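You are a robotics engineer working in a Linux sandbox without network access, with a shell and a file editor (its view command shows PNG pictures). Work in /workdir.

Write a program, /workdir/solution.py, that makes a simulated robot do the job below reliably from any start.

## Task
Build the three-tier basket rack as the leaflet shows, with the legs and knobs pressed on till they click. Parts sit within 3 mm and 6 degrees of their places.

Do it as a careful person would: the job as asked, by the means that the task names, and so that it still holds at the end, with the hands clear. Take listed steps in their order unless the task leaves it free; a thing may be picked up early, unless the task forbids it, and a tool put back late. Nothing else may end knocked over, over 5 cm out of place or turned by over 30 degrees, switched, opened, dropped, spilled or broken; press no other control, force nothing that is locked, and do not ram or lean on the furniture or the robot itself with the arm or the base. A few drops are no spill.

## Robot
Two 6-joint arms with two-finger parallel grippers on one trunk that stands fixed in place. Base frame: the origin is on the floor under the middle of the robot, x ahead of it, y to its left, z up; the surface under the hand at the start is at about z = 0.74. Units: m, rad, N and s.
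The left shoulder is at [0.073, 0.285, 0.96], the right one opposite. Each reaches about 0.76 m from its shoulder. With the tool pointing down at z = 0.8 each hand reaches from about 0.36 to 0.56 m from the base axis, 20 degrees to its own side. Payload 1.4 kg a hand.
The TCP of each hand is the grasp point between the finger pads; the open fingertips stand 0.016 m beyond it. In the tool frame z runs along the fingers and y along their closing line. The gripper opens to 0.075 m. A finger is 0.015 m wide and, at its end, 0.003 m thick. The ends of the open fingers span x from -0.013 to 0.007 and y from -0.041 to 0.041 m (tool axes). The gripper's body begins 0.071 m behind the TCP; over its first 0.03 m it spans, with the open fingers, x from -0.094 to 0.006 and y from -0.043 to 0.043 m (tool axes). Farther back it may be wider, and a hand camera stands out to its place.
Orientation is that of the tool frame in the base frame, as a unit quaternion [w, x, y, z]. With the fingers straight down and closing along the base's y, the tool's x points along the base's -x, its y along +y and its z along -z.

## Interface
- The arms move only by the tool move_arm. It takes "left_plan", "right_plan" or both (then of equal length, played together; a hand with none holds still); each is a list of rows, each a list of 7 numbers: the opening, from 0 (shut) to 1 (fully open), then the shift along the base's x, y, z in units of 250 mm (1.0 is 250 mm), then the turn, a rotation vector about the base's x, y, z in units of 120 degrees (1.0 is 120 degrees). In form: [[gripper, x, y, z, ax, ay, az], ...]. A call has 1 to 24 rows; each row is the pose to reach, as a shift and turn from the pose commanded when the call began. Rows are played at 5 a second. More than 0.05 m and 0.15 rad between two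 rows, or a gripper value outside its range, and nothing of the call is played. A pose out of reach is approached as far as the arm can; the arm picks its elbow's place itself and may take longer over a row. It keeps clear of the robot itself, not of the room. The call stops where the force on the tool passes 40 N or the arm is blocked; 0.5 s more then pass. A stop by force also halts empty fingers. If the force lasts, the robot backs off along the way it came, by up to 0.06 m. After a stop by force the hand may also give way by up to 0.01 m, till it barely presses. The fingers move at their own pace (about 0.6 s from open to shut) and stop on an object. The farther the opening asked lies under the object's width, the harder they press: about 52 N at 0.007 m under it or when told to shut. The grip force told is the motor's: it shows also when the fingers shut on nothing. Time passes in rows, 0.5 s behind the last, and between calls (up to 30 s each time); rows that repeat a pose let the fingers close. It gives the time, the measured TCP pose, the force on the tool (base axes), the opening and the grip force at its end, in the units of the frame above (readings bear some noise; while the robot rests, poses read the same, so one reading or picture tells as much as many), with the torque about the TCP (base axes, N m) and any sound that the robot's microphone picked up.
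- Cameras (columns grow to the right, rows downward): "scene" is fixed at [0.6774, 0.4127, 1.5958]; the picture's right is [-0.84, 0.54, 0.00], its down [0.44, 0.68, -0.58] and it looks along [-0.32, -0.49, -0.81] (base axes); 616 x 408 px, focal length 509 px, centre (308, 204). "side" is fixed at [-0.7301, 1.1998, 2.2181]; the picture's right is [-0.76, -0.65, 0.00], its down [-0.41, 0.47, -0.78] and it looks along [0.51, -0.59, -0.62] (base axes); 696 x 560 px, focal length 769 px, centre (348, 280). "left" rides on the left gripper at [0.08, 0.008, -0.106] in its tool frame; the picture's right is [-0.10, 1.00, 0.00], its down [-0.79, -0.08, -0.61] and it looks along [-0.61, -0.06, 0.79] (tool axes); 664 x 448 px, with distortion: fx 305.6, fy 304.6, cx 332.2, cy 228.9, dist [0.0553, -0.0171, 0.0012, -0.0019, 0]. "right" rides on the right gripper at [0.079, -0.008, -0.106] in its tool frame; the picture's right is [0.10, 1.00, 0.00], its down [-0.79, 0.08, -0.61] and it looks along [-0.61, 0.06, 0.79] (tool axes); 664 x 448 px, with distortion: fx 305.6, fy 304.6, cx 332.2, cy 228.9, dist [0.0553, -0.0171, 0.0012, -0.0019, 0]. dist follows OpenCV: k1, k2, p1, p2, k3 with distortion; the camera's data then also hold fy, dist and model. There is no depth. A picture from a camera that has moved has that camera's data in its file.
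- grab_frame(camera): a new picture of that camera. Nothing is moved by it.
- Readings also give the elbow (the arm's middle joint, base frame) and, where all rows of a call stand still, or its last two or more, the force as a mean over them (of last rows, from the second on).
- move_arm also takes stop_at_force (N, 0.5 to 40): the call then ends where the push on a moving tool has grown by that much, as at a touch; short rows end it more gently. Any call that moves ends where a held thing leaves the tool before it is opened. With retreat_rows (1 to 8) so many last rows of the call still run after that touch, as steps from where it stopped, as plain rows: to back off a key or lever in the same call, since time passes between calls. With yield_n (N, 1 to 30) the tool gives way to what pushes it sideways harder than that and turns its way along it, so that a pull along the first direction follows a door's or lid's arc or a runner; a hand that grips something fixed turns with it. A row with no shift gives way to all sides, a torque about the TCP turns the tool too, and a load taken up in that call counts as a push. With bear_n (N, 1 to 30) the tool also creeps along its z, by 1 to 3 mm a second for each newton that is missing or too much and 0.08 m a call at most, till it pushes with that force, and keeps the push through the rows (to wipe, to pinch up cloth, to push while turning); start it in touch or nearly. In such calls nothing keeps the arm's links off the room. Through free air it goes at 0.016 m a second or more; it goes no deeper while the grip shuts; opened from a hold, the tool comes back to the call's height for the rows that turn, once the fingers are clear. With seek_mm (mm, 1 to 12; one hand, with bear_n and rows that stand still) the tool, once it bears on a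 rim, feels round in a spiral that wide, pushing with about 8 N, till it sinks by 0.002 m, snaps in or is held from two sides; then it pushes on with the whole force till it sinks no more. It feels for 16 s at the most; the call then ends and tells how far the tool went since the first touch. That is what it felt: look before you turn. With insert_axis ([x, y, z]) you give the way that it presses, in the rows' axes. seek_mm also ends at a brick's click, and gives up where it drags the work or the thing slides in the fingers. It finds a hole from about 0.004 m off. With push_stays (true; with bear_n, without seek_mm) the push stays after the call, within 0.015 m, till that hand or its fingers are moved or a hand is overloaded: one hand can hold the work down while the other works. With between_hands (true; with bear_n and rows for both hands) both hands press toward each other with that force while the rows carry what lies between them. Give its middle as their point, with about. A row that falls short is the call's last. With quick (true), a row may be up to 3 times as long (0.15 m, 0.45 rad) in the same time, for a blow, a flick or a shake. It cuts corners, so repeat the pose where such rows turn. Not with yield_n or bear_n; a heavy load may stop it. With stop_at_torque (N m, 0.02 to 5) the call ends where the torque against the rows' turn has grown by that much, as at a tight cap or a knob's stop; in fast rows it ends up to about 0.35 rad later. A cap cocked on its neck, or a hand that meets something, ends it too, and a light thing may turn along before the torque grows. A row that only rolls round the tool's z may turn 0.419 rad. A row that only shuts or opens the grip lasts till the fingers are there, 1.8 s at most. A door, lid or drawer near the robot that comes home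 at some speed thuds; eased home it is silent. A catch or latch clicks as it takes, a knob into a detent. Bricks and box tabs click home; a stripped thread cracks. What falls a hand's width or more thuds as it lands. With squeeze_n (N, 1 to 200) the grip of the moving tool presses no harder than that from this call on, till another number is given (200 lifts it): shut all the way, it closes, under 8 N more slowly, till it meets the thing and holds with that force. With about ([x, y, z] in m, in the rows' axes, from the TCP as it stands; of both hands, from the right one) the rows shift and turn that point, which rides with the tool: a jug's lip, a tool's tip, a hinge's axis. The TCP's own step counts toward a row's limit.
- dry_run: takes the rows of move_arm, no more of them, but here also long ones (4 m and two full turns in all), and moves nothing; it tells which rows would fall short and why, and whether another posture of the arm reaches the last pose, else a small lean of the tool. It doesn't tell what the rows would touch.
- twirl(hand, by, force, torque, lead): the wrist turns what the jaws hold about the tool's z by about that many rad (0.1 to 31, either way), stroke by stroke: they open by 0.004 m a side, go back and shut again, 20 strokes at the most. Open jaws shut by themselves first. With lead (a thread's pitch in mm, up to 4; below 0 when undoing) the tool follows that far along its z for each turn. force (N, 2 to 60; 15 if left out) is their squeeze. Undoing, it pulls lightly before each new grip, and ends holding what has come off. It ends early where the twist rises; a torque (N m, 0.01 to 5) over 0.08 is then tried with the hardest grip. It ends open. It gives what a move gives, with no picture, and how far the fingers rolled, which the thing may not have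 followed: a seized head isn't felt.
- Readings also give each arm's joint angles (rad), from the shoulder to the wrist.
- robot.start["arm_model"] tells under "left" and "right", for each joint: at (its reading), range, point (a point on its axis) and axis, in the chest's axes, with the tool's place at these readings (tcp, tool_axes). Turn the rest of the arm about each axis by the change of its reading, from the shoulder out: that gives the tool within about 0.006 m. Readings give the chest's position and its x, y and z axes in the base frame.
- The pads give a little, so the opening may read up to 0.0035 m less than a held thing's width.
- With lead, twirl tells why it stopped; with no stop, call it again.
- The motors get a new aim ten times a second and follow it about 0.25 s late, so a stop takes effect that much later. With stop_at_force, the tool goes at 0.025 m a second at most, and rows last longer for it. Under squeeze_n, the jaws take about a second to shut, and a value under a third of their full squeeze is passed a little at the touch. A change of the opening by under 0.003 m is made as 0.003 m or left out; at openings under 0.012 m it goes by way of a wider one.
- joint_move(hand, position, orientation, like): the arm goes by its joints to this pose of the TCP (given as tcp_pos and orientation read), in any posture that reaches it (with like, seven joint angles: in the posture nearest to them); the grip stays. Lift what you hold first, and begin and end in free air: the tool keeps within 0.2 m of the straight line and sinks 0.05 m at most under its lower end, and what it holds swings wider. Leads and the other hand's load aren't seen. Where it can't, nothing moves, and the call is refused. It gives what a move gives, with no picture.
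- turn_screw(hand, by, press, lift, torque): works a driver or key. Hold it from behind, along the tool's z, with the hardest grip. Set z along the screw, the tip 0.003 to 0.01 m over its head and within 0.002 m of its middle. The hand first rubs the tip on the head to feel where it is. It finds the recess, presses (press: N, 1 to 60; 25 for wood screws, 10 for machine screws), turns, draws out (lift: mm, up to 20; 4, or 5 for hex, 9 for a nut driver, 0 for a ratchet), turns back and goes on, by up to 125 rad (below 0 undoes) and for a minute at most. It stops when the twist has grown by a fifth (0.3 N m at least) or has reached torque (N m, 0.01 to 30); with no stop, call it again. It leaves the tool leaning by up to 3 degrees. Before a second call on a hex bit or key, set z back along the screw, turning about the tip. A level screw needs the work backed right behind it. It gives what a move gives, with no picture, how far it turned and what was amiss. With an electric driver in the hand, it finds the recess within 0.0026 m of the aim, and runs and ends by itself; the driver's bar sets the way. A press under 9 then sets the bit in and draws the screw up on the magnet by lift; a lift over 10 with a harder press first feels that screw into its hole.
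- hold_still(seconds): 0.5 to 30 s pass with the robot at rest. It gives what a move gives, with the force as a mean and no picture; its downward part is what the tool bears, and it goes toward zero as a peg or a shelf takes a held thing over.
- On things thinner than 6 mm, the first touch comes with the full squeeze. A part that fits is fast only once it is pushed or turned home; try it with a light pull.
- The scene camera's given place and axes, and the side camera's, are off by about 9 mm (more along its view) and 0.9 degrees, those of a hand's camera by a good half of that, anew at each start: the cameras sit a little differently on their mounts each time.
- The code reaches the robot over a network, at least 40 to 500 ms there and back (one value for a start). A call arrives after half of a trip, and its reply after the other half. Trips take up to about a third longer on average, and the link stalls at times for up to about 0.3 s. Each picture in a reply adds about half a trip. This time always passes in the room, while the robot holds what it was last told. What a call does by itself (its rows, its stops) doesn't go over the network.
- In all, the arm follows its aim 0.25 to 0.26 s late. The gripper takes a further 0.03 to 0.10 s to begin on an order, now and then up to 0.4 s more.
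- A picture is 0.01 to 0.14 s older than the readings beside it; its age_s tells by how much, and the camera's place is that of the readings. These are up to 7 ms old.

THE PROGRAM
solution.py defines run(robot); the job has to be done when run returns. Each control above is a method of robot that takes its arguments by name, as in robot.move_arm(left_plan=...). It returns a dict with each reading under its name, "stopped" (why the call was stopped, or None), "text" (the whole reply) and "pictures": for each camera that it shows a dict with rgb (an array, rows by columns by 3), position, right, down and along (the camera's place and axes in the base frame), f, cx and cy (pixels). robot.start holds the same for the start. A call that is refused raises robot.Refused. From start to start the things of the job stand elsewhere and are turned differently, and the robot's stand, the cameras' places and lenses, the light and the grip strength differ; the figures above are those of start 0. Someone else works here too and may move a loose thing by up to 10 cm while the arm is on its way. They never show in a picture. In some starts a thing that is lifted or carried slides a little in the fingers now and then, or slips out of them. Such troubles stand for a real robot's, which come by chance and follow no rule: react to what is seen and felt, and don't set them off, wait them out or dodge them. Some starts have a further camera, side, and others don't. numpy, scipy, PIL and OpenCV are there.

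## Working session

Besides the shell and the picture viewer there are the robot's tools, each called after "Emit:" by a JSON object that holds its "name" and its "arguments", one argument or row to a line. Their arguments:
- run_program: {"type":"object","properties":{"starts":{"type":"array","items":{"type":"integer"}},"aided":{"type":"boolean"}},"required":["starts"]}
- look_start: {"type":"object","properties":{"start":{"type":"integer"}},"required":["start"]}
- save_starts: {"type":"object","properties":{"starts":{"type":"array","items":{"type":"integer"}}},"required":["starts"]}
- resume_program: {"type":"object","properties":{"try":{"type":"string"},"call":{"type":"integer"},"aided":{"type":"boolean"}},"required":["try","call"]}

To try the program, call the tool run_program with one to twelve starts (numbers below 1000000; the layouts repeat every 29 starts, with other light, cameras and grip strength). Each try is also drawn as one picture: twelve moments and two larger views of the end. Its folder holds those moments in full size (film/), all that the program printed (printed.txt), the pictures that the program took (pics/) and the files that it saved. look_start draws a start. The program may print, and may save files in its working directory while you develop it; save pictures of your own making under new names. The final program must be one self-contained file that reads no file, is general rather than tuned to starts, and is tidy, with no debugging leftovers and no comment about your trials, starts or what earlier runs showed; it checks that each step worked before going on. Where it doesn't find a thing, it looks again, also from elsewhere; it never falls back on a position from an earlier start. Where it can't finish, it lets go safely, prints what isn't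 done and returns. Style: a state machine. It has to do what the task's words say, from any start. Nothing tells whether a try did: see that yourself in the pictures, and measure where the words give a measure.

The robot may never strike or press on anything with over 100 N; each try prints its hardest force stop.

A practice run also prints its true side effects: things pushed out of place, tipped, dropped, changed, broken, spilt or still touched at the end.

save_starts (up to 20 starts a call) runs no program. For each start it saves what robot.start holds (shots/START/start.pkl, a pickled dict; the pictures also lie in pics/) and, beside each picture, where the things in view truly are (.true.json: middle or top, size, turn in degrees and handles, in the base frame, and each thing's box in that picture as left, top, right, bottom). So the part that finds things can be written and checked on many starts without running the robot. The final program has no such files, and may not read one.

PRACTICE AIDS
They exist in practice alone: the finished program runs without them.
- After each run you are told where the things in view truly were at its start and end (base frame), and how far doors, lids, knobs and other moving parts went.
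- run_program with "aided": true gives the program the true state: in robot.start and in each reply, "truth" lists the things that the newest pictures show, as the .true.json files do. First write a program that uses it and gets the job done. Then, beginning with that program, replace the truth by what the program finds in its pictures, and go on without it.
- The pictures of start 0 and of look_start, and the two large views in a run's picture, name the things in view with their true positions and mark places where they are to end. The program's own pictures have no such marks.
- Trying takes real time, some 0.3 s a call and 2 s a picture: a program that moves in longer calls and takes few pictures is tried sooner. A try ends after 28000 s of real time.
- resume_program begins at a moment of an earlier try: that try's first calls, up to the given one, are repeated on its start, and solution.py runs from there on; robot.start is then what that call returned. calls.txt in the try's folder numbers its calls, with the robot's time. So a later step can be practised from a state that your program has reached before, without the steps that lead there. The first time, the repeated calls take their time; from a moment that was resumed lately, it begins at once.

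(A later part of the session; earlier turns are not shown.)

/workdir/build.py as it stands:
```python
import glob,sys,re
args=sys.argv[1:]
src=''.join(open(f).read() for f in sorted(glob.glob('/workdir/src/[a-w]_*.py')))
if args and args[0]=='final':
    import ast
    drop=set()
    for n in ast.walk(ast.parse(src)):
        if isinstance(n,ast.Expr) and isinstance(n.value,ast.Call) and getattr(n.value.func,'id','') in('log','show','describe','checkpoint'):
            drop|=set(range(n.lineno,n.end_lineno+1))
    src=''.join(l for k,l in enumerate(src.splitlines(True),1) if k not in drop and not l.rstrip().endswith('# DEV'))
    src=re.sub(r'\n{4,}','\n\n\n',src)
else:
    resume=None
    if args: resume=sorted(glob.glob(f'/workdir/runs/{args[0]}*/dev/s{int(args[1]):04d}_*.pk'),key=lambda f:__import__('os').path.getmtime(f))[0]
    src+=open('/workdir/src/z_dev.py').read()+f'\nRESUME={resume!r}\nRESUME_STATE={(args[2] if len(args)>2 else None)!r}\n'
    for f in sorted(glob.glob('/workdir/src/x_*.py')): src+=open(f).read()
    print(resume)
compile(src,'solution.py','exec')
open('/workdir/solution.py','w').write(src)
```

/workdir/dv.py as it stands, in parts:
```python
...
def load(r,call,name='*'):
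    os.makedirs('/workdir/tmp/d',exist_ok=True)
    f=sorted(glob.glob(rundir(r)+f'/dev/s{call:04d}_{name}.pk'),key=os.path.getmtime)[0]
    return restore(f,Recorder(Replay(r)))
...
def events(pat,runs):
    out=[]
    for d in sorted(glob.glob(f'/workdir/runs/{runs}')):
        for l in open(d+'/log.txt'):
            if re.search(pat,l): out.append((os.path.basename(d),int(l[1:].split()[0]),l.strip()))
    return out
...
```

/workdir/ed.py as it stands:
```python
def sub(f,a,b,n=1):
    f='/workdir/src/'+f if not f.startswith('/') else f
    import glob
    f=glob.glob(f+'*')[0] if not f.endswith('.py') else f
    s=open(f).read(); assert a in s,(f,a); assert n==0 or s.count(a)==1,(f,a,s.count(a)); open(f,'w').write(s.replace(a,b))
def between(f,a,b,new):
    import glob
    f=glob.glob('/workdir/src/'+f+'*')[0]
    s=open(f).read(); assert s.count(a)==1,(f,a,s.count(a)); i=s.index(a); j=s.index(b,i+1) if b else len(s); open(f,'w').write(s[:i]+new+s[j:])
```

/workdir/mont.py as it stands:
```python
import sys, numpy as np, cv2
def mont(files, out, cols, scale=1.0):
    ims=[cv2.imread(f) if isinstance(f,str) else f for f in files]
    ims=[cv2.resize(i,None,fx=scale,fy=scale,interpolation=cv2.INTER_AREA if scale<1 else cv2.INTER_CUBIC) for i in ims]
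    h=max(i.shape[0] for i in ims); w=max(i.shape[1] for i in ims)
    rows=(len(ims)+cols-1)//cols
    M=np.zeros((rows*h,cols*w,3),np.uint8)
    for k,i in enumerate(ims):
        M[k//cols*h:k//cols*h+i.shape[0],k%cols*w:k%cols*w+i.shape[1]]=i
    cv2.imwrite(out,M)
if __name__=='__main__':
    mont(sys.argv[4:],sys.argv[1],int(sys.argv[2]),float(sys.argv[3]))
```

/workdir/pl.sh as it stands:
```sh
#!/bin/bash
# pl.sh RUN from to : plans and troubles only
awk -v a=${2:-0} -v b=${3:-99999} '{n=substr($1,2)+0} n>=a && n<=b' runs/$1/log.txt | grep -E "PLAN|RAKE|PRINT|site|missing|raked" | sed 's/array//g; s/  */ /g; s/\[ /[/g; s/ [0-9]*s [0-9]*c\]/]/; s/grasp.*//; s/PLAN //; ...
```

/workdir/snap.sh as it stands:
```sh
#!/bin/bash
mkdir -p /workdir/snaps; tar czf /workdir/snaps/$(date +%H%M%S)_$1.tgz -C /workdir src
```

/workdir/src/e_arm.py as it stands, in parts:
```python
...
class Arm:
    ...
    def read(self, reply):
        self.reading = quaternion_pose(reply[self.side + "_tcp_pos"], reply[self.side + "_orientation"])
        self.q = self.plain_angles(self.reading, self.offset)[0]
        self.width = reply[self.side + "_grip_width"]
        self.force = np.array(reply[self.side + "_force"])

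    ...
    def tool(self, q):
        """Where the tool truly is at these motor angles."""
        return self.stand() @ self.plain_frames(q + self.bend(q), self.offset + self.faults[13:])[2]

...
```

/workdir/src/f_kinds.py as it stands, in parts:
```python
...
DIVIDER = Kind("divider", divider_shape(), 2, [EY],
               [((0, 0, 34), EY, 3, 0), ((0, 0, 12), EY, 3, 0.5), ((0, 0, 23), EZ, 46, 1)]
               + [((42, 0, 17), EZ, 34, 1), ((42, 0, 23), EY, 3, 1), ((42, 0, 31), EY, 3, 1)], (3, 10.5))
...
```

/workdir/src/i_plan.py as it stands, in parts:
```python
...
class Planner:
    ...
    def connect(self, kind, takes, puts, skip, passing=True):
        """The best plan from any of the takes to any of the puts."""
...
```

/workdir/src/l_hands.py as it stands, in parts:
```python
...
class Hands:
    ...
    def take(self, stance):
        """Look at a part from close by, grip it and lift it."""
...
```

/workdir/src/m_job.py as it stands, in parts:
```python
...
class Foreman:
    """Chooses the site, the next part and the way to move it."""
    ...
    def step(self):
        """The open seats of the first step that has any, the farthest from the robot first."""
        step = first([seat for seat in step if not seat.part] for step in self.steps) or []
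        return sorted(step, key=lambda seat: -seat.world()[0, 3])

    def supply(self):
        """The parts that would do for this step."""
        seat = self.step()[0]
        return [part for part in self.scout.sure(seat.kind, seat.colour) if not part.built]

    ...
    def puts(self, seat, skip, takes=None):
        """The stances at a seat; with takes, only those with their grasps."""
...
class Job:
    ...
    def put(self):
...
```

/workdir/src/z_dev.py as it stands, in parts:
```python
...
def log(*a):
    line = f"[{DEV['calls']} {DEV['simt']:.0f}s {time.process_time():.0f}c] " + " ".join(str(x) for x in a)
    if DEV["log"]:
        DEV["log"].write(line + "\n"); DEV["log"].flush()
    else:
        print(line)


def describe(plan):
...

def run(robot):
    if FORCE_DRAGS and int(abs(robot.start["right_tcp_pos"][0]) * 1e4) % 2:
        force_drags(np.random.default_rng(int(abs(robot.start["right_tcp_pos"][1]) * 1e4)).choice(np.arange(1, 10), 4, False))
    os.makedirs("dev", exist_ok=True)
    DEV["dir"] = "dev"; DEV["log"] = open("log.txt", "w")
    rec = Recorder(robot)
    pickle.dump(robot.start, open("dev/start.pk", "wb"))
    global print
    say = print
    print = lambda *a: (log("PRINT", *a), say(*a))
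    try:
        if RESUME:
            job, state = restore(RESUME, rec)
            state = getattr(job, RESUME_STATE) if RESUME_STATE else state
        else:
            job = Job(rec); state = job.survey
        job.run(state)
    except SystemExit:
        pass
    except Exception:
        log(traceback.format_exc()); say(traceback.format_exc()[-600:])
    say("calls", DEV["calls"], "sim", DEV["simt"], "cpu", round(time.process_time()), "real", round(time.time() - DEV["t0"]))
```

View /workdir/tmp/a.png

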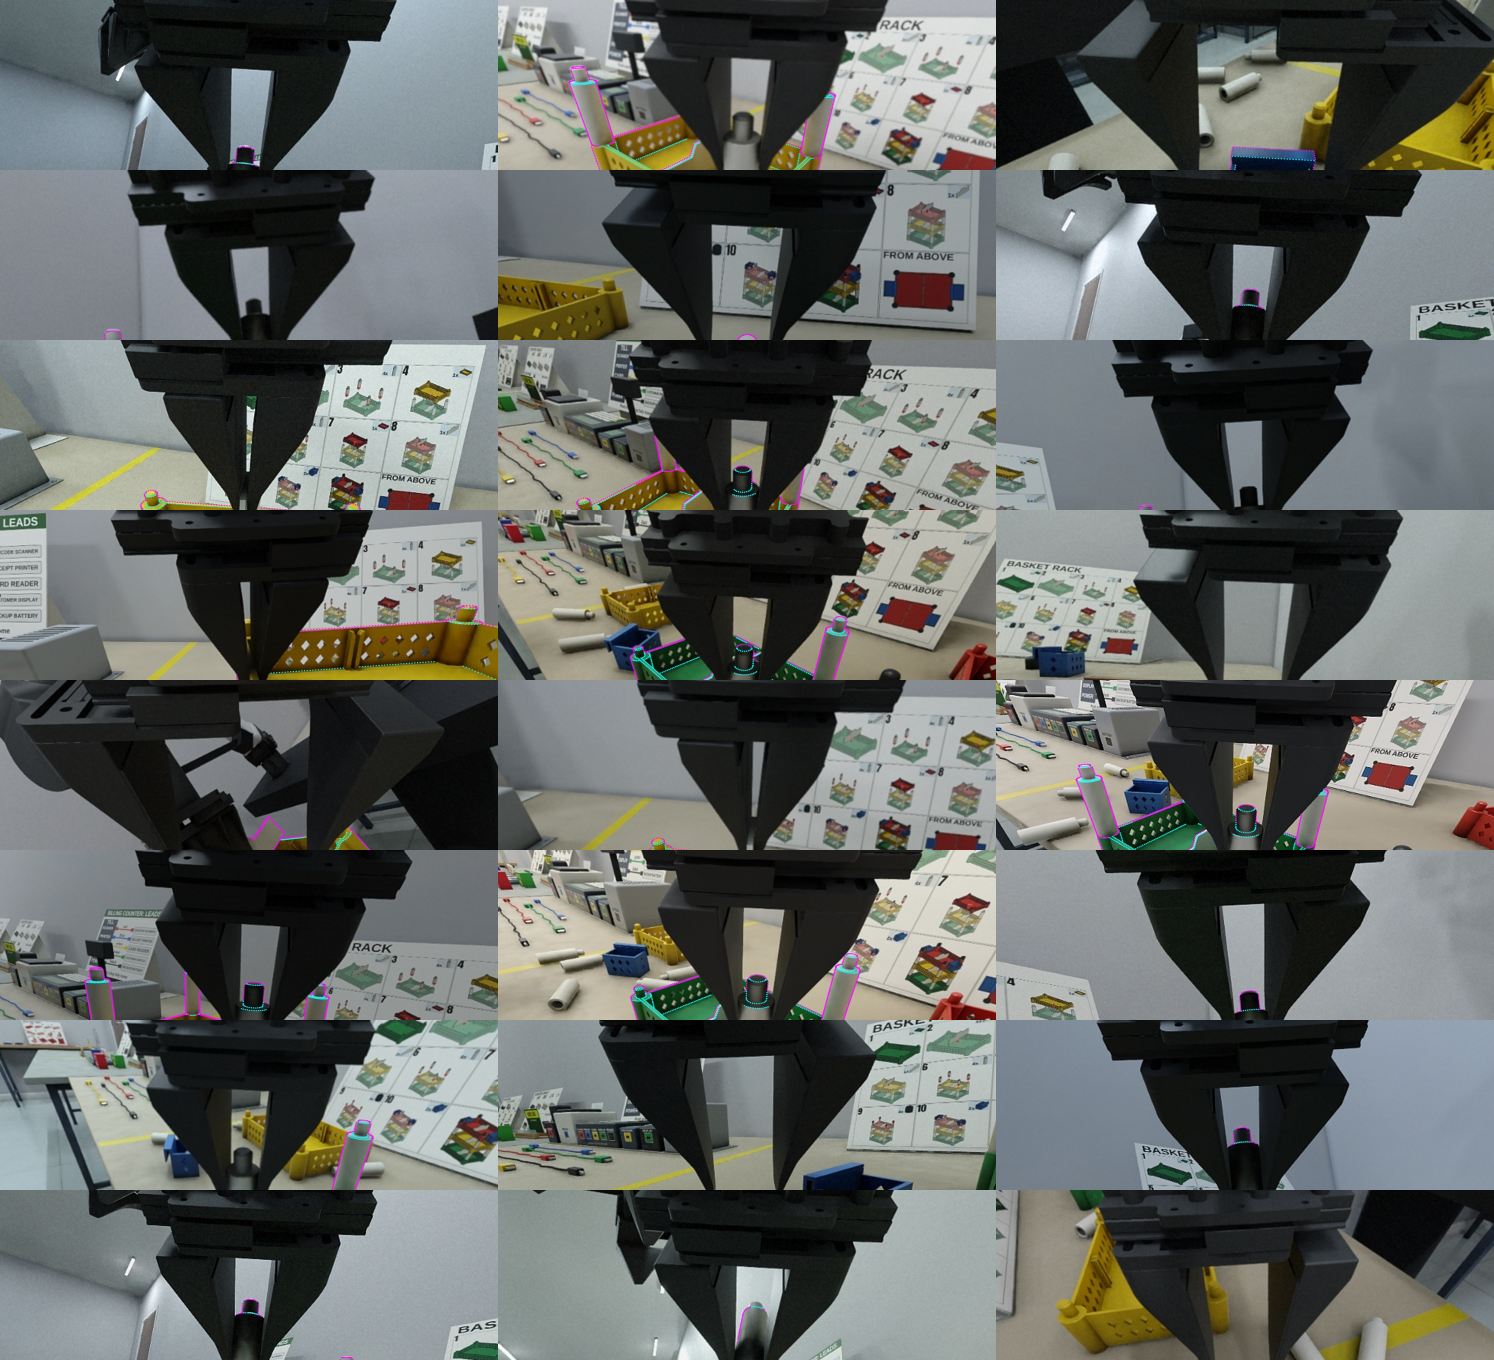

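```bash
cd /workdir; cat > tmp/e.py <<'E'
from ed import *
sub('z_','''def run(robot):
''','''FORCE_DIVIDER = True


def force_divider(mode):
    plain, left = Foreman.bring, [2]

    def bring(self, takes):
        seat = self.step()[0]
        if seat.kind is DIVIDER and seat.parent.colour == "red" and left[0] and takes and not takes[0].arm.held:
            left[0] -= 1
            takes = [take for take in takes if take.at in self.supply()]
            if mode == 1:
                plan = self.planner.connect(DIVIDER, [t for t in takes if abs(t.grasp.tool[0, 3]) > 0.028], self.puts(seat, []), [], False)
            else:
                plan = self.planner.connect(DIVIDER, takes, [p for p in self.puts(seat, []) if p.arm is not takes[0].arm], [])
            log("forced divider", mode, bool(plan))
            if plan:
                return plan
        return plain(self, takes)
    Foreman.bring = bring


def run(robot):
    if FORCE_DIVIDER and int(abs(robot.start["right_tcp_pos"][0]) * 1e4) % 3:
        force_divider(int(abs(robot.start["right_tcp_pos"][0]) * 1e4) % 3)
''')
E
python3 tmp/e.py; cat > tmp/t.py <<'E'
exec(open('dv.py').read())
plain=Foreman.bring
for run in ('030_start123','030_start121','030_start117'):
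  call=[c for r,c,l in events('PLAN white divider',run)][-1]
  for mode in (1,2):
    Foreman.bring=plain; force_divider(mode)
    job,st=load(run,call,'decide')
    p=job.foreman.plan(); describe(p)
    if p.give: print('   put grasp',p.put.grasp.tool[:3,3]*1e3//1,p.put.grasp.tool[:3,2],p.put.grasp.width)
E
python3 tmp/t.py
```

```text
[457 0s 3c] forced divider 1 True
[457 0s 3c] PLAN white divider r c1.8 at[ 289. -325.  780.] tilt27 ->  SEAT r c1.6 at[422. -80. 981.] tilt27 grasp [45.  0. 32.] [-0.45  0.   -0.89]
[457 0s 5c] forced divider 2 False
[457 0s 5c] PLAN white divider r c0.8 at[ 284. -366.  783.] tilt36 ->  SEAT r c0.5 at[463. -73. 984.] tilt36 grasp [ 3.  0. 35.] [-0.59  0.   -0.81]
[481 0s 6c] forced divider 1 True
[481 0s 6c] PLAN white divider r c2.1 at[ 439. -466.  785.] tilt45 ->  SEAT r c2.0 at[471. -40. 986.] tilt45 grasp [33.  0. 37.] [ 0.71  0.   -0.71]
[481 0s 7c] forced divider 2 True
[481 0s 7c] PLAN white divider r c1.0 at[ 435. -433.  785.] tilt45 -> pass r c0.5 at[ 293. -189.  838.] tilt28 l c0.7 at[ 283. -148.  819.] tilt53 -> SEAT l c2.0 at[394. -25. 981.] tilt36 grasp [-1.  0. 37.] [ 0.71  0.   -0.71]
   put grasp [45.  0. 32.] [-0.59  0.   -0.81] 0.003
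[471 0s 8c] forced divider 1 True
[471 0s 8c] PLAN white divider r c1.9 at[ 446. -458.  780.] tilt36 ->  SEAT r c2.0 at[413. -10. 981.] tilt36 grasp [45.  0. 32.] [-0.59  0.   -0.81]
[471 0s 8c] forced divider 2 True
[471 0s 8c] PLAN white divider r c1.1 at[ 437. -502.  785.] tilt45 -> pass r c0.4 at[ 381. -192.  892.] tilt35 l c0.8 at[ 361. -156.  870.] tilt66 -> SEAT l c2.1 at[413. -10. 981.] tilt36 grasp [-1.  0. 37.] [ 0.71  0.   -0.71]
   put grasp [45.  0. 32.] [-0.59  0.   -0.81] 0.003
```

```bash
cd /workdir; python3 build.py && ./snap.sh before031
```

```text
None
```

Emit:
{"name": "run_program", "arguments": {
  "starts": [119,125,128,130,131,132,133,134,138,142,143,144]
}}

```text
start 119: the program ran to its end; ended at 1272 s after 536 calls; force stops 0; side effects: none; picture: runs/031_start119/film.png
truly, at the start (base frame, m): rack basket middle [0.439, -0.182, 0.767], turned 77.0 degrees; basket divider middle [0.342, -0.5, 0.771], turned -88.0 degrees; rack basket middle [0.546, 0.152, 0.767], turned -136.0 degrees; basket divider middle [0.378, -0.499, 0.771], turned -88.0 degrees; rack basket middle [0.557, -0.438, 0.767], turned -71.0 degrees; basket divider middle [0.414, -0.497, 0.771], turned -88.0 degrees; cutlery cup middle [0.302, 0.206, 0.762], turned 22.0 degrees; cutlery cup middle [0.295, -0.302, 0.762], turned 146.0 degrees; rack leg middle [0.25, -0.085, 0.75], turned -91.0 degrees; rack leg middle [0.642, -0.139, 0.75], turned -128.0 degrees; rack leg middle [0.238, -0.165, 0.75], turned -166.0 degrees; rack leg middle [0.311, -0.166, 0.75], turned 73.0 degrees; rack leg middle [0.345, 0.072, 0.75], turned 12.0 degrees; rack leg middle [0.353, -0.002, 0.75], turned 159.0 degrees; rack leg middle [0.376, 0.153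, 0.75], turned -104.0 degrees; rack leg middle [0.312, -0.091, 0.75], turned 7.0 degrees
truly, at the end (base frame, m): rack basket middle [0.465, -0.09, 0.767], turned 81.0 degrees; basket divider middle [0.465, -0.091, 0.769], turned -9.0 degrees; rack basket middle [0.465, -0.09, 0.869], turned -99.0 degrees; basket divider middle [0.465, -0.09, 0.871], turned -9.0 degrees; rack basket middle [0.465, -0.09, 0.971], turned -99.0 degrees; basket divider middle [0.466, -0.09, 0.973], turned -9.0 degrees; cutlery cup middle [0.448, -0.198, 0.966], turned -9.0 degrees; cutlery cup middle [0.483, 0.018, 0.966], turned 171.0 degrees; rack leg middle [0.421, 0.009, 0.92], turned 42.0 degrees; rack leg middle [0.539, -0.011, 0.818], turned 162.0 degrees; rack leg middle [0.391, -0.169, 0.92], turned 111.0 degrees; rack leg middle [0.51, -0.189, 0.818], turned -170.0 degrees; rack leg middle [0.539, -0.011, 0.92], turned 150.0 degrees; rack leg middle [0.51, -0.188, 0.92], turned -172.0 degrees; rack leg middle [0.391, -0.169, 0.818], turned 117.0 degrees; rack leg middle [0.42, 0.008, 0.818], turned 130.0 degrees
The rack is built.
calls 536 sim 1271.4 cpu 175 real 2336

start 125: the program ran to its end; ended at 1466 s after 649 calls; force stops 0; side effects: none; picture: runs/031_start125/film.png
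truly, at the start (base frame, m): rack basket middle [0.606, -0.154, 0.767], turned -179.0 degrees; basket divider middle [0.347, -0.332, 0.771], turned -92.0 degrees; rack basket middle [0.576, 0.146, 0.767], turned -103.0 degrees; basket divider middle [0.383, -0.333, 0.771], turned -92.0 degrees; rack basket middle [0.613, -0.397, 0.767], turned 121.0 degrees; basket divider middle [0.419, -0.335, 0.771], turned -92.0 degrees; cutlery cup middle [0.416, 0.056, 0.762], turned -170.0 degrees; cutlery cup middle [0.337, -0.046, 0.762], turned -146.0 degrees; rack leg middle [0.342, 0.435, 0.75], turned -169.0 degrees; rack leg middle [0.418, 0.129, 0.75], turned 171.0 degrees; rack leg middle [0.343, 0.194, 0.75], turned 34.0 degrees; rack leg middle [0.297, -0.105, 0.75], turned 141.0 degrees; rack leg middle [0.411, 0.298, 0.75], turned -49.0 degrees; rack leg middle [0.322, 0.328, 0.75], turned 18.0 degrees; rack leg middle [0.649, -0.028, 0.75], turned 174.0 degrees; rack leg middle [0.427, -0.037, 0.75], turned -178.0 degrees
truly, at the end (base frame, m): rack basket middle [0.412, -0.063, 0.767], turned 90.0 degrees; basket divider middle [0.413, -0.063, 0.769], turned 0.0 degrees; rack basket middle [0.412, -0.063, 0.869], turned -90.0 degrees; basket divider middle [0.412, -0.063, 0.871], turned 0.0 degrees; rack basket middle [0.411, -0.063, 0.971], turned 90.0 degrees; basket divider middle [0.411, -0.063, 0.973], turned 180.0 degrees; cutlery cup middle [0.413, 0.046, 0.966], turned 180.0 degrees; cutlery cup middle [0.409, -0.172, 0.966], turned 0.0 degrees; rack leg middle [0.472, 0.027, 0.92], turned 132.0 degrees; rack leg middle [0.353, 0.027, 0.818], turned -133.0 degrees; rack leg middle [0.352, 0.027, 0.92], turned -128.0 degrees; rack leg middle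 [0.472, -0.153, 0.818], turned 112.0 degrees; rack leg middle [0.471, -0.153, 0.92], turned -97.0 degrees; rack leg middle [0.473, 0.027, 0.818], turned 151.0 degrees; rack leg middle [0.351, -0.153, 0.92], turned 90.0 degrees; rack leg middle [0.352, -0.153, 0.818], turned 143.0 degrees
the leg has slid in the fingers
the leg has slid in the fingers
the leg has slid in the fingers
the leg can't be made out where it was
there is no room to grip the knob that way
the fingers didn't get the knob
there is no room to grip the knob that way
the basket has slid in the fingers
The rack is built.
calls 649 sim 1466.2 cpu 212 real 2712

start 128: the program ran to its end; ended at 1306 s after 558 calls; force stops 0; side effects: none; picture: runs/031_start128/film.png
truly, at the start (base frame, m): rack basket middle [0.516, -0.242, 0.767], turned 3.0 degrees; basket divider middle [0.314, -0.46, 0.771], turned -90.0 degrees; rack basket middle [0.523, 0.096, 0.767], turned -101.0 degrees; basket divider middle [0.35, -0.46, 0.771], turned -90.0 degrees; rack basket middle [0.549, -0.47, 0.767], turned -3.0 degrees; basket divider middle [0.386, -0.46, 0.771], turned -90.0 degrees; cutlery cup middle [0.363, 0.038, 0.762], turned 112.0 degrees; cutlery cup middle [0.338, -0.197, 0.762], turned 162.0 degrees; rack leg middle [0.259, -0.106, 0.75], turned -109.0 degrees; rack leg middle [0.495, 0.306, 0.75], turned 73.0 degrees; rack leg middle [0.586, -0.089, 0.75], turned -126.0 degrees; rack leg middle [0.347, -0.096, 0.75], turned -42.0 degrees; rack leg middle [0.327, -0.035, 0.75], turned -164.0 degrees; rack leg middle [0.364, 0.286, 0.75], turned -136.0 degrees; rack leg middle [0.351, 0.188, 0.75], turned -150.0 degrees; rack leg middle [0.423, 0.266, 0.75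], turned 86.0 degrees
truly, at the end (base frame, m): rack basket middle [0.441, -0.109, 0.767], turned 81.0 degrees; basket divider middle [0.44, -0.109, 0.769], turned -9.0 degrees; rack basket middle [0.44, -0.108, 0.869], turned -99.0 degrees; basket divider middle [0.441, -0.109, 0.871], turned -9.0 degrees; rack basket middle [0.44, -0.108, 0.971], turned 81.0 degrees; basket divider middle [0.441, -0.108, 0.973], turned -9.0 degrees; cutlery cup middle [0.457, 0.0, 0.966], turned 171.0 degrees; cutlery cup middle [0.422, -0.216, 0.966], turned -9.0 degrees; rack leg middle [0.395, -0.01, 0.92], turned 132.0 degrees; rack leg middle [0.395, -0.01, 0.818], turned 93.0 degrees; rack leg middle [0.514, -0.029, 0.818], turned -41.0 degrees; rack leg middle [0.514, -0.029, 0.92], turned 129.0 degrees; rack leg middle [0.486, -0.207, 0.818], turned 104.0 degrees; rack leg middle [0.485, -0.207, 0.92], turned 131.0 degrees; rack leg middle [0.367, -0.188, 0.92], turned 120.0 degrees; rack leg middle [0.367, -0.188, 0.818], turned 122.0 degrees
The rack is built.
calls 558 sim 1306.4 cpu 188 real 2534

start 130: the program ran to its end; ended at 1391 s after 581 calls; force stops 0; side effects: none; picture: runs/031_start130/film.png
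truly, at the start (base frame, m): rack basket middle [0.56, -0.2, 0.767], turned -90.0 degrees; basket divider middle [0.409, -0.544, 0.771], turned -87.0 degrees; rack basket middle [0.619, 0.193, 0.767], turned -95.0 degrees; basket divider middle [0.445, -0.542, 0.771], turned -87.0 degrees; rack basket middle [0.706, -0.472, 0.767], turned -91.0 degrees; basket divider middle [0.481, -0.54, 0.771], turned -87.0 degrees; cutlery cup middle [0.619, -0.017, 0.762], turned -174.0 degrees; cutlery cup middle [0.4, -0.343, 0.762], turned 92.0 degrees; rack leg middle [0.427, 0.106, 0.75], turned 0.0 degrees; rack leg middle [0.421, -0.046, 0.75], turned 19.0 degrees; rack leg middle [0.374, 0.044, 0.75], turned 92.0 degrees; rack leg middle [0.523, 0.041, 0.75], turned 32.0 degrees; rack leg middle [0.421, -0.188, 0.75], turned 2.0 degrees; rack leg middle [0.497, 0.234, 0.75], turned -86.0 degrees; rack leg middle [0.441, 0.034, 0.75], turned 18.0 degrees; rack leg middle [0.708, -0.213, 0.75], turned 37.0 degrees
truly, at the end (base frame, m): rack basket middle [0.423, -0.021, 0.767], turned -90.0 degrees; basket divider middle [0.423, -0.021, 0.769], turned 0.0 degrees; rack basket middle [0.423, -0.021, 0.869], turned -90.0 degrees; basket divider middle [0.423, -0.021, 0.871], turned 0.0 degrees; rack basket middle [0.423, -0.022, 0.971], turned -90.0 degrees; basket divider middle [0.423, -0.021, 0.973], turned 0.0 degrees; cutlery cup middle [0.423, 0.088, 0.966], turned -180.0 degrees; cutlery cup middle [0.423, -0.131, 0.966], turned 0.0 degrees; rack leg middle [0.364, -0.111, 0.818], turned 144.0 degrees; rack leg middle [0.482, 0.07, 0.818], turned 116.0 degrees; rack leg middle [0.362, 0.069, 0.818], turned -113.0 degrees; rack leg middle [0.362, 0.068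, 0.92], turned -154.0 degrees; rack leg middle [0.483, -0.111, 0.92], turned -120.0 degrees; rack leg middle [0.482, 0.069, 0.92], turned 152.0 degrees; rack leg middle [0.484, -0.11, 0.818], turned 171.0 degrees; rack leg middle [0.363, -0.112, 0.92], turned -19.0 degrees
the left hand can't make out the leg
The rack is built.
calls 581 sim 1390.5 cpu 171 real 2641

start 131: the program ran to its end; ended at 1215 s after 529 calls; force stops 0; side effects: none; picture: runs/031_start131/film.png
truly, at the start (base frame, m): rack basket middle [0.528, -0.235, 0.767], turned 130.0 degrees; basket divider middle [0.334, -0.452, 0.771], turned -94.0 degrees; rack basket middle [0.649, 0.125, 0.767], turned 11.0 degrees; basket divider middle [0.37, -0.454, 0.771], turned -94.0 degrees; rack basket middle [0.644, -0.552, 0.767], turned -107.0 degrees; basket divider middle [0.405, -0.457, 0.771], turned -94.0 degrees; cutlery cup middle [0.374, -0.044, 0.762], turned 118.0 degrees; cutlery cup middle [0.357, -0.187, 0.762], turned -78.0 degrees; rack leg middle [0.409, 0.2, 0.75], turned -24.0 degrees; rack leg middle [0.387, 0.044, 0.75], turned 8.0 degrees; rack leg middle [0.533, -0.059, 0.75], turned -52.0 degrees; rack leg middle [0.469, -0.002, 0.75], turned 175.0 degrees; rack leg middle [0.473, 0.1, 0.75], turned 52.0 degrees; rack leg middle [0.301, 0.04, 0.75], turned -96.0 degrees; rack leg middle [0.501, 0.256, 0.75], turned -174.0 degrees; rack leg middle [0.6, -0.007, 0.75], turned -15.0 degrees
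truly, at the end (base frame, m): rack basket middle [0.464, -0.077, 0.767], turned 99.0 degrees; basket divider middle [0.464, -0.077, 0.769], turned 9.0 degrees; rack basket middle [0.464, -0.077, 0.869], turned -81.0 degrees; basket divider middle [0.464, -0.078, 0.871], turned 9.0 degrees; rack basket middle [0.463, -0.078, 0.971], turned -81.0 degrees; basket divider middle [0.463, -0.078, 0.973], turned 9.0 degrees; cutlery cup middle [0.445, 0.03, 0.966], turned -171.0 degrees; cutlery cup middle [0.48, -0.186, 0.966], turned 9.0 degrees; rack leg middle [0.418, -0.175, 0.92], turned 128.0 degrees; rack leg middle [0.537, -0.157, 0.818], turned 108.0 degrees; rack leg middle [0.391, 0.003, 0.818], turned -95.0 degrees; rack leg middle [0.419, -0.175, 0.818], turned 150.0 degrees; rack leg middle [0.509, 0.021, 0.92], turned 150.0 degrees; rack leg middle [0.51, 0.021, 0.818], turned 147.0 degrees; rack leg middle [0.391, 0.002, 0.92], turned 140.0 degrees; rack leg middle [0.537, -0.157, 0.92], turned -165.0 degrees
The rack is built.
calls 529 sim 1214.5 cpu 155 real 2270

start 132: the program ran to its end; ended at 2081 s after 868 calls; force stops 0; side effects: rk cup0 on the floor; picture: runs/031_start132/film.png
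truly, at the start (base frame, m): rack basket middle [0.506, -0.058, 0.767], turned -173.0 degrees; basket divider middle [0.38, -0.446, 0.771], turned -116.0 degrees; rack basket middle [0.679, 0.209, 0.767], turned 76.0 degrees; basket divider middle [0.413, -0.462, 0.771], turned -116.0 degrees; rack basket middle [0.598, -0.449, 0.767], turned -93.0 degrees; basket divider middle [0.445, -0.477, 0.771], turned -116.0 degrees; cutlery cup middle [0.436, -0.235, 0.762], turned 136.0 degrees; cutlery cup middle [0.675, -0.01, 0.762], turned -131.0 degrees; rack leg middle [0.332, -0.007, 0.75], turned -11.0 degrees; rack leg middle [0.355, 0.106, 0.75], turned -113.0 degrees; rack leg middle [0.462, 0.168, 0.75], turned -2.0 degrees; rack leg middle [0.469, 0.302, 0.75], turned -164.0 degrees; rack leg middle [0.488, 0.064, 0.75], turned 63.0 degrees; rack leg middle [0.378, 0.245, 0.75], turned 112.0 degrees; rack leg middle [0.351, 0.398, 0.75], turned 97.0 degrees; rack leg middle [0.566, 0.055, 0.75], turned -7.0 degrees
truly, at the end (base frame, m): rack basket middle [0.469, -0.07, 0.767], turned 90.0 degrees; basket divider middle [0.469, -0.07, 0.769], turned -180.0 degrees; rack basket middle [0.468, -0.07, 0.869], turned 90.0 degrees; basket divider middle [0.468, -0.07, 0.973], turned -180.0 degrees; rack basket middle [0.468, -0.069, 0.971], turned -90.0 degrees; basket divider middle [0.469, -0.07, 0.871], turned -180.0 degrees; cutlery cup middle [0.163, -0.531, 0.02], turned -68.0 degrees; cutlery cup middle [0.469, -0.179, 0.966], turned 0.0 degrees; rack leg middle [0.529, -0.159, 0.818], turned 107.0 degrees; rack leg middle [0.528, 0.021, 0.818], turned 150.0 degrees; rack leg middle [0.409, -0.16, 0.92], turned 115.0 degrees; rack leg middle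 [0.529, -0.159, 0.92], turned 110.0 degrees; rack leg middle [0.408, 0.02, 0.92], turned -153.0 degrees; rack leg middle [0.408, 0.02, 0.818], turned 139.0 degrees; rack leg middle [0.528, 0.021, 0.92], turned 151.0 degrees; rack leg middle [0.409, -0.16, 0.818], turned 62.0 degrees
the cup has slid in the fingers
there is no room to grip the leg that way
there is no room to grip the leg that way
the cup can't be made out where it was
no blue cup can be found
no blue cup can be found
no blue cup can be found
no blue cup can be found
no blue cup can be found
no blue cup can be found
no blue cup can be found
no blue cup can be found
no blue cup can be found
no blue cup can be found
no blue cup can be found
no blue cup can be found
no blue cup can be found
no blue cup can be found
no blue cup can be found
Not done: blue cup
calls 868 sim 2081.3 cpu 277 real 3575

start 133: the program ran to its end; ended at 1587 s after 669 calls; force stops 0; side effects: none; picture: runs/031_start133/film.png
truly, at the start (base frame, m): rack basket middle [0.661, -0.063, 0.767], turned 92.0 degrees; basket divider middle [0.44, -0.342, 0.771], turned -103.0 degrees; rack basket middle [0.685, 0.174, 0.767], turned -178.0 degrees; basket divider middle [0.475, -0.35, 0.771], turned -103.0 degrees; rack basket middle [0.752, -0.393, 0.767], turned -129.0 degrees; basket divider middle [0.51, -0.359, 0.771], turned -103.0 degrees; cutlery cup middle [0.53, 0.155, 0.762], turned -58.0 degrees; cutlery cup middle [0.512, -0.217, 0.762], turned 173.0 degrees; rack leg middle [0.464, 0.421, 0.75], turned 114.0 degrees; rack leg middle [0.577, 0.308, 0.75], turned 27.0 degrees; rack leg middle [0.4, 0.177, 0.75], turned 75.0 degrees; rack leg middle [0.482, 0.28, 0.75], turned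 135.0 degrees; rack leg middle [0.46, -0.035, 0.75], turned 159.0 degrees; rack leg middle [0.441, 0.353, 0.75], turned -178.0 degrees; rack leg middle [0.656, 0.357, 0.75], turned -91.0 degrees; rack leg middle [0.482, -0.127, 0.75], turned -52.0 degrees
truly, at the end (base frame, m): rack basket middle [0.471, -0.028, 0.767], turned 93.0 degrees; basket divider middle [0.471, -0.027, 0.769], turned -177.0 degrees; rack basket middle [0.47, -0.028, 0.869], turned 93.0 degrees; basket divider middle [0.471, -0.028, 0.871], turned -177.0 degrees; rack basket middle [0.471, -0.029, 0.971], turned -87.0 degrees; basket divider middle [0.471, -0.029, 0.973], turned -177.0 degrees; cutlery cup middle [0.464, 0.081, 0.966], turned -177.0 degrees; cutlery cup middle [0.474, -0.138, 0.966], turned 3.0 degrees; rack leg middle [0.526, 0.065, 0.818], turned 153.0 degrees; rack leg middle [0.535, -0.115, 0.818], turned 156.0 degrees; rack leg middle [0.526, 0.065, 0.92], turned -175.0 degrees; rack leg middle [0.407, 0.059, 0.818], turned -21.0 degrees; rack leg middle [0.535, -0.115, 0.92], turned 107.0 degrees; rack leg middle [0.416, -0.121, 0.818], turned -58.0 degrees; rack leg middle [0.415, -0.121, 0.92], turned -169.0 degrees; rack leg middle [0.406, 0.059, 0.92], turned 2.0 degrees
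the leg can't be made out where it was
the knob can't be made out where it was
the right hand can't make out the leg
the leg has slipped out of the left hand
The rack is built.
calls 669 sim 1586.9 cpu 172 real 2957

start 134: the program ran to its end; ended at 1667 s after 624 calls; force stops 0; side effects: none; picture: runs/031_start134/film.png
truly, at the start (base frame, m): rack basket middle [0.51, -0.1, 0.767], turned -90.0 degrees; basket divider middle [0.35, -0.392, 0.771], turned -104.0 degrees; rack basket middle [0.627, 0.252, 0.767], turned -64.0 degrees; basket divider middle [0.385, -0.401, 0.771], turned -104.0 degrees; rack basket middle [0.596, -0.426, 0.767], turned -103.0 degrees; basket divider middle [0.42, -0.409, 0.771], turned -104.0 degrees; cutlery cup middle [0.398, -0.008, 0.762], turned 81.0 degrees; cutlery cup middle [0.393, -0.205, 0.762], turned -88.0 degrees; rack leg middle [0.337, -0.033, 0.75], turned -97.0 degrees; rack leg middle [0.368, 0.266, 0.75], turned -30.0 degrees; rack leg middle [0.451, 0.096, 0.75], turned 175.0 degrees; rack leg middle [0.554, 0.04, 0.75], turned 7.0 degrees; rack leg middle [0.373, 0.17, 0.75], turned -138.0 degrees; rack leg middle [0.677, 0.043, 0.75], turned 173.0 degrees; rack leg middle [0.657, -0.101, 0.75], turned -17.0 degrees; rack leg middle [0.677, -0.029, 0.75], turned -23.0 degrees
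truly, at the end (base frame, m): rack basket middle [0.475, -0.008, 0.767], turned -90.0 degrees; basket divider middle [0.476, -0.008, 0.769], turned 0.0 degrees; rack basket middle [0.475, -0.008, 0.869], turned -89.0 degrees; basket divider middle [0.475, -0.008, 0.871], turned 0.0 degrees; rack basket middle [0.475, -0.008, 0.971], turned -89.0 degrees; basket divider middle [0.475, -0.008, 0.973], turned 1.0 degrees; cutlery cup middle [0.477, -0.117, 0.966], turned 1.0 degrees; cutlery cup middle [0.473, 0.101, 0.966], turned -179.0 degrees; rack leg middle [0.534, 0.083, 0.92], turned -120.0 degrees; rack leg middle [0.534, 0.083, 0.818], turned 148.0 degrees; rack leg middle [0.536, -0.097, 0.92], turned 133.0 degrees; rack leg middle [0.414, 0.082, 0.818], turned -127.0 degrees; rack leg middle [0.536, -0.097, 0.818], turned 141.0 degrees; rack leg middle [0.416, -0.099, 0.92], turned -147.0 degrees; rack leg middle [0.416, -0.098, 0.818], turned 131.0 degrees; rack leg middle [0.414, 0.081, 0.92], turned 152.0 degrees
there is no room to grip the leg that way
there is no room to rake the leg nearer
there is no room to grip the leg that way
the leg has slid in the fingers
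the knob can't be made out where it was
The rack is built.
calls 624 sim 1667.0 cpu 234 real 2931

start 138: the program ran to its end; ended at 1401 s after 589 calls; force stops 0; side effects: none; picture: runs/031_start138/film.png
truly, at the start (base frame, m): rack basket middle [0.588, -0.005, 0.767], turned -84.0 degrees; basket divider middle [0.373, -0.309, 0.771], turned -91.0 degrees; rack basket middle [0.587, 0.245, 0.767], turned 161.0 degrees; basket divider middle [0.409, -0.31, 0.771], turned -91.0 degrees; rack basket middle [0.618, -0.384, 0.767], turned 140.0 degrees; basket divider middle [0.445, -0.311, 0.771], turned -91.0 degrees; cutlery cup middle [0.385, 0.052, 0.762], turned -86.0 degrees; cutlery cup middle [0.454, -0.118, 0.762], turned 33.0 degrees; rack leg middle [0.4, 0.295, 0.75], turned -4.0 degrees; rack leg middle [0.363, 0.157, 0.75], turned 178.0 degrees; rack leg middle [0.508, 0.423, 0.75], turned 51.0 degrees; rack leg middle [0.409, 0.223, 0.75], turned -72.0 degrees; rack leg middle [0.426, 0.513, 0.75], turned 70.0 degrees; rack leg middle [0.325, 0.29, 0.75], turned 39.0 degrees; rack leg middle [0.35, 0.442, 0.75], turned 150.0 degrees; rack leg middle [0.386, 0.363, 0.75], turned 1.0 degrees
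truly, at the end (base frame, m): rack basket middle [0.419, -0.01, 0.767], turned -93.0 degrees; basket divider middle [0.42, -0.011, 0.769], turned -2.0 degrees; rack basket middle [0.419, -0.011, 0.869], turned 87.0 degrees; basket divider middle [0.419, -0.011, 0.973], turned -3.0 degrees; rack basket middle [0.419, -0.011, 0.971], turned -93.0 degrees; basket divider middle [0.419, -0.01, 0.871], turned -3.0 degrees; cutlery cup middle [0.414, -0.12, 0.966], turned -3.0 degrees; cutlery cup middle [0.424, 0.098, 0.966], turned 177.0 degrees; rack leg middle [0.355, -0.098, 0.92], turned -153.0 degrees; rack leg middle [0.363, 0.082, 0.92], turned -76.0 degrees; rack leg middle [0.475, -0.103, 0.92], turned -64.0 degrees; rack leg middle [0.483, 0.077, 0.818], turned 147.0 degrees; rack leg middle [0.483, 0.077, 0.92], turned 129.0 degrees; rack leg middle [0.355, -0.098, 0.818], turned 116.0 degrees; rack leg middle [0.475, -0.103, 0.818], turned 129.0 degrees; rack leg middle [0.363, 0.082, 0.818], turned 110.0 degrees
there is no room to grip the leg that way
The rack is built.
calls 589 sim 1400.5 cpu 152 real 2576

start 142: the program ran to its end; ended at 1880 s after 683 calls; force stops 0; side effects: none; picture: runs/031_start142/film.png
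truly, at the start (base frame, m): rack basket middle [0.572, -0.112, 0.767], turned -168.0 degrees; basket divider middle [0.323, -0.413, 0.771], turned -62.0 degrees; rack basket middle [0.534, 0.239, 0.767], turned -141.0 degrees; basket divider middle [0.354, -0.396, 0.771], turned -62.0 degrees; rack basket middle [0.651, -0.425, 0.767], turned 34.0 degrees; basket divider middle [0.386, -0.379, 0.771], turned -62.0 degrees; cutlery cup middle [0.409, -0.059, 0.762], turned -92.0 degrees; cutlery cup middle [0.429, -0.249, 0.762], turned -164.0 degrees; rack leg middle [0.344, 0.24, 0.75], turned -120.0 degrees; rack leg middle [0.242, 0.356, 0.75], turned 124.0 degrees; rack leg middle [0.426, 0.049, 0.75], turned 30.0 degrees; rack leg middle [0.571, 0.043, 0.75], turned -178.0 degrees; rack leg middle [0.352, 0.383, 0.75], turned 17.0 degrees; rack leg middle [0.356, 0.158, 0.75], turned 179.0 degrees; rack leg middle [0.289, 0.011, 0.75], turned -173.0 degrees; rack leg middle [0.252, 0.263, 0.75], turned 130.0 degrees
truly, at the end (base frame, m): rack basket middle [0.449, -0.028, 0.767], turned -90.0 degrees; basket divider middle [0.449, -0.028, 0.769], turned 0.0 degrees; rack basket middle [0.449, -0.028, 0.869], turned 90.0 degrees; basket divider middle [0.45, -0.028, 0.973], turned 0.0 degrees; rack basket middle [0.449, -0.028, 0.971], turned 90.0 degrees; basket divider middle [0.45, -0.028, 0.871], turned 0.0 degrees; cutlery cup middle [0.447, -0.137, 0.966], turned 0.0 degrees; cutlery cup middle [0.45, 0.081, 0.966], turned 180.0 degrees; rack leg middle [0.51, 0.062, 0.818], turned 148.0 degrees; rack leg middle [0.388, -0.117, 0.92], turned 142.0 degrees; rack leg middle [0.39, 0.063, 0.818], turned 133.0 degrees; rack leg middle [0.389,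 -0.117, 0.818], turned -151.0 degrees; rack leg middle [0.389, 0.063, 0.92], turned 137.0 degrees; rack leg middle [0.508, -0.118, 0.92], turned -158.0 degrees; rack leg middle [0.509, -0.118, 0.818], turned 109.0 degrees; rack leg middle [0.509, 0.062, 0.92], turned -51.0 degrees
the leg can't be made out where it was
no white leg can be found
no white leg can be found
no white leg can be found
no white leg can be found
the right hand can't make out the leg
the right hand can't make out the leg
The rack is built.
calls 683 sim 1880.1 cpu 244 real 3212

start 143: the program ran to its end; ended at 1302 s after 581 calls; force stops 0; side effects: none; picture: runs/031_start143/film.png
truly, at the start (base frame, m): rack basket middle [0.638, -0.08, 0.767], turned -6.0 degrees; basket divider middle [0.408, -0.248, 0.771], turned -101.0 degrees; rack basket middle [0.699, 0.272, 0.767], turned 91.0 degrees; basket divider middle [0.444, -0.255, 0.771], turned -101.0 degrees; rack basket middle [0.634, -0.265, 0.767], turned -10.0 degrees; basket divider middle [0.479, -0.262, 0.771], turned -101.0 degrees; cutlery cup middle [0.579, 0.17, 0.762], turned -80.0 degrees; cutlery cup middle [0.466, -0.07, 0.762], turned -80.0 degrees; rack leg middle [0.497, 0.315, 0.75], turned -16.0 degrees; rack leg middle [0.416, 0.465, 0.75], turned -108.0 degrees; rack leg middle [0.494, 0.177, 0.75], turned -165.0 degrees; rack leg middle [0.346, 0.307, 0.75], turned -26.0 degrees; rack leg middle [0.414, 0.205, 0.75], turned 90.0 degrees; rack leg middle [0.68, 0.109, 0.75], turned -23.0 degrees; rack leg middle [0.349, 0.203, 0.75], turned -104.0 degrees; rack leg middle [0.457, -0.003, 0.75], turned -168.0 degrees
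truly, at the end (base frame, m): rack basket middle [0.423, 0.023, 0.767], turned -93.0 degrees; basket divider middle [0.424, 0.023, 0.769], turned 177.0 degrees; rack basket middle [0.423, 0.023, 0.869], turned 87.0 degrees; basket divider middle [0.423, 0.023, 0.871], turned 177.0 degrees; rack basket middle [0.423, 0.022, 0.971], turned 87.0 degrees; basket divider middle [0.424, 0.023, 0.973], turned 177.0 degrees; cutlery cup middle [0.428, 0.131, 0.966], turned 177.0 degrees; cutlery cup middle [0.417, -0.087, 0.966], turned -3.0 degrees; rack leg middle [0.367, 0.115, 0.92], turned -31.0 degrees; rack leg middle [0.479, -0.07, 0.92], turned 120.0 degrees; rack leg middle [0.487, 0.11, 0.92], turned 106.0 degrees; rack leg middle [0.359, -0.064, 0.818], turned 116.0 degrees; rack leg middle [0.479, -0.069, 0.818], turned 137.0 degrees; rack leg middle [0.487, 0.11, 0.818], turned -141.0 degrees; rack leg middle [0.359, -0.064, 0.92], turned 157.0 degrees; rack leg middle [0.367, 0.116, 0.818], turned 118.0 degrees
The rack is built.
calls 581 sim 1302.3 cpu 147 real 2368

start 144: the program ran to its end; ended at 1266 s after 552 calls; force stops 0; side effects: none; picture: runs/031_start144/film.png
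truly, at the start (base frame, m): rack basket middle [0.51, -0.15, 0.767], turned -90.0 degrees; basket divider middle [0.39, -0.434, 0.771], turned -100.0 degrees; rack basket middle [0.615, 0.07, 0.767], turned -95.0 degrees; basket divider middle [0.426, -0.44, 0.771], turned -100.0 degrees; rack basket middle [0.66, -0.519, 0.767], turned 154.0 degrees; basket divider middle [0.461, -0.447, 0.771], turned -100.0 degrees; cutlery cup middle [0.383, -0.081, 0.762], turned -121.0 degrees; cutlery cup middle [0.649, -0.125, 0.762], turned 159.0 degrees; rack leg middle [0.43, 0.259, 0.75], turned 146.0 degrees; rack leg middle [0.348, 0.024, 0.75], turned -39.0 degrees; rack leg middle [0.324, 0.204, 0.75], turned -170.0 degrees; rack leg middle [0.481, -0.011, 0.75], turned -8.0 degrees; rack leg middle [0.446, 0.18, 0.75], turned -146.0 degrees; rack leg middle [0.604, 0.246, 0.75], turned -47.0 degrees; rack leg middle [0.429, 0.117, 0.75], turned -170.0 degrees; rack leg middle [0.367, -0.207, 0.75], turned 82.0 degrees
truly, at the end (base frame, m): rack basket middle [0.434, -0.062, 0.767], turned -102.0 degrees; basket divider middle [0.434, -0.062, 0.769], turned -12.0 degrees; rack basket middle [0.434, -0.063, 0.869], turned -102.0 degrees; basket divider middle [0.434, -0.062, 0.871], turned -12.0 degrees; rack basket middle [0.435, -0.062, 0.971], turned -102.0 degrees; basket divider middle [0.436, -0.062, 0.973], turned -12.0 degrees; cutlery cup middle [0.457, 0.045, 0.966], turned 168.0 degrees; cutlery cup middle [0.413, -0.169, 0.966], turned -12.0 degrees; rack leg middle [0.393, 0.038, 0.818], turned -41.0 degrees; rack leg middle [0.474, -0.163, 0.818], turned -171.0 degrees; rack leg middle [0.357, -0.138, 0.818], turned 118.0 degrees; rack leg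 middle [0.511, 0.014, 0.818], turned 159.0 degrees; rack leg middle [0.511, 0.014, 0.92], turned 128.0 degrees; rack leg middle [0.357, -0.139, 0.92], turned -149.0 degrees; rack leg middle [0.475, -0.163, 0.92], turned -71.0 degrees; rack leg middle [0.394, 0.038, 0.92], turned -135.0 degrees
the knob can't be made out where it was
The rack is built.
calls 552 sim 1265.6 cpu 173 real 2357
```

```bash
cd /workdir; ./pl.sh 031_start132 | grep -n "cup" | head -20; grep -h "forced divider" runs/031*/log.txt
```

```text
5:[65] blue cup r c1.6 at[660 -18 771] tilt45 -> spot r c1.4 at[344 -314 771] tilt45 
6:[73] PRINT the cup has slid in the fingers
7:[73] blue cup r c0.0 at[342 -313 795] tilt46 -> spot r c0.8 at[610 -274 777] tilt46 
31:[517] blue cup r c0.8 at[422 -241 765] tilt45 -> spot r c0.9 at[336 -287 765] tilt45 
32:[531] blue cup r c0.4 at[346 -303 768] tilt18 -> SEAT r c0.4 at[450 -203 971] tilt18 
33:[534] PRINT the cup can't be made out where it was
35:[553] blue cup r c0.6 at[604 -252 766] tilt27 -> SEAT r c1.7 at[453 -192 970] tilt27 
36:[571] PRINT no blue cup can be found
38:[591] PRINT no blue cup can be found
40:[611] PRINT no blue cup can be found
42:[632] PRINT no blue cup can be found
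44:[653] PRINT no blue cup can be found
46:[674] PRINT no blue cup can be found
48:[697] PRINT no blue cup can be found
50:[720] PRINT no blue cup can be found
52:[739] PRINT no blue cup can be found
54:[761] PRINT no blue cup can be found
56:[781] PRINT no blue cup can be found
58:[804] PRINT no blue cup can be found
60:[827] PRINT no blue cup can be found
[447 1088s 146c] forced divider 2 False
[416 960s 137c] forced divider 2 False
[472 1283s 196c] forced divider 2 False
[426 1026s 122c] forced divider 2 False
[526 1473s 206c] forced divider 1 True
[424 963s 119c] forced divider 1 True
[410 946s 137c] forced divider 1 True
```

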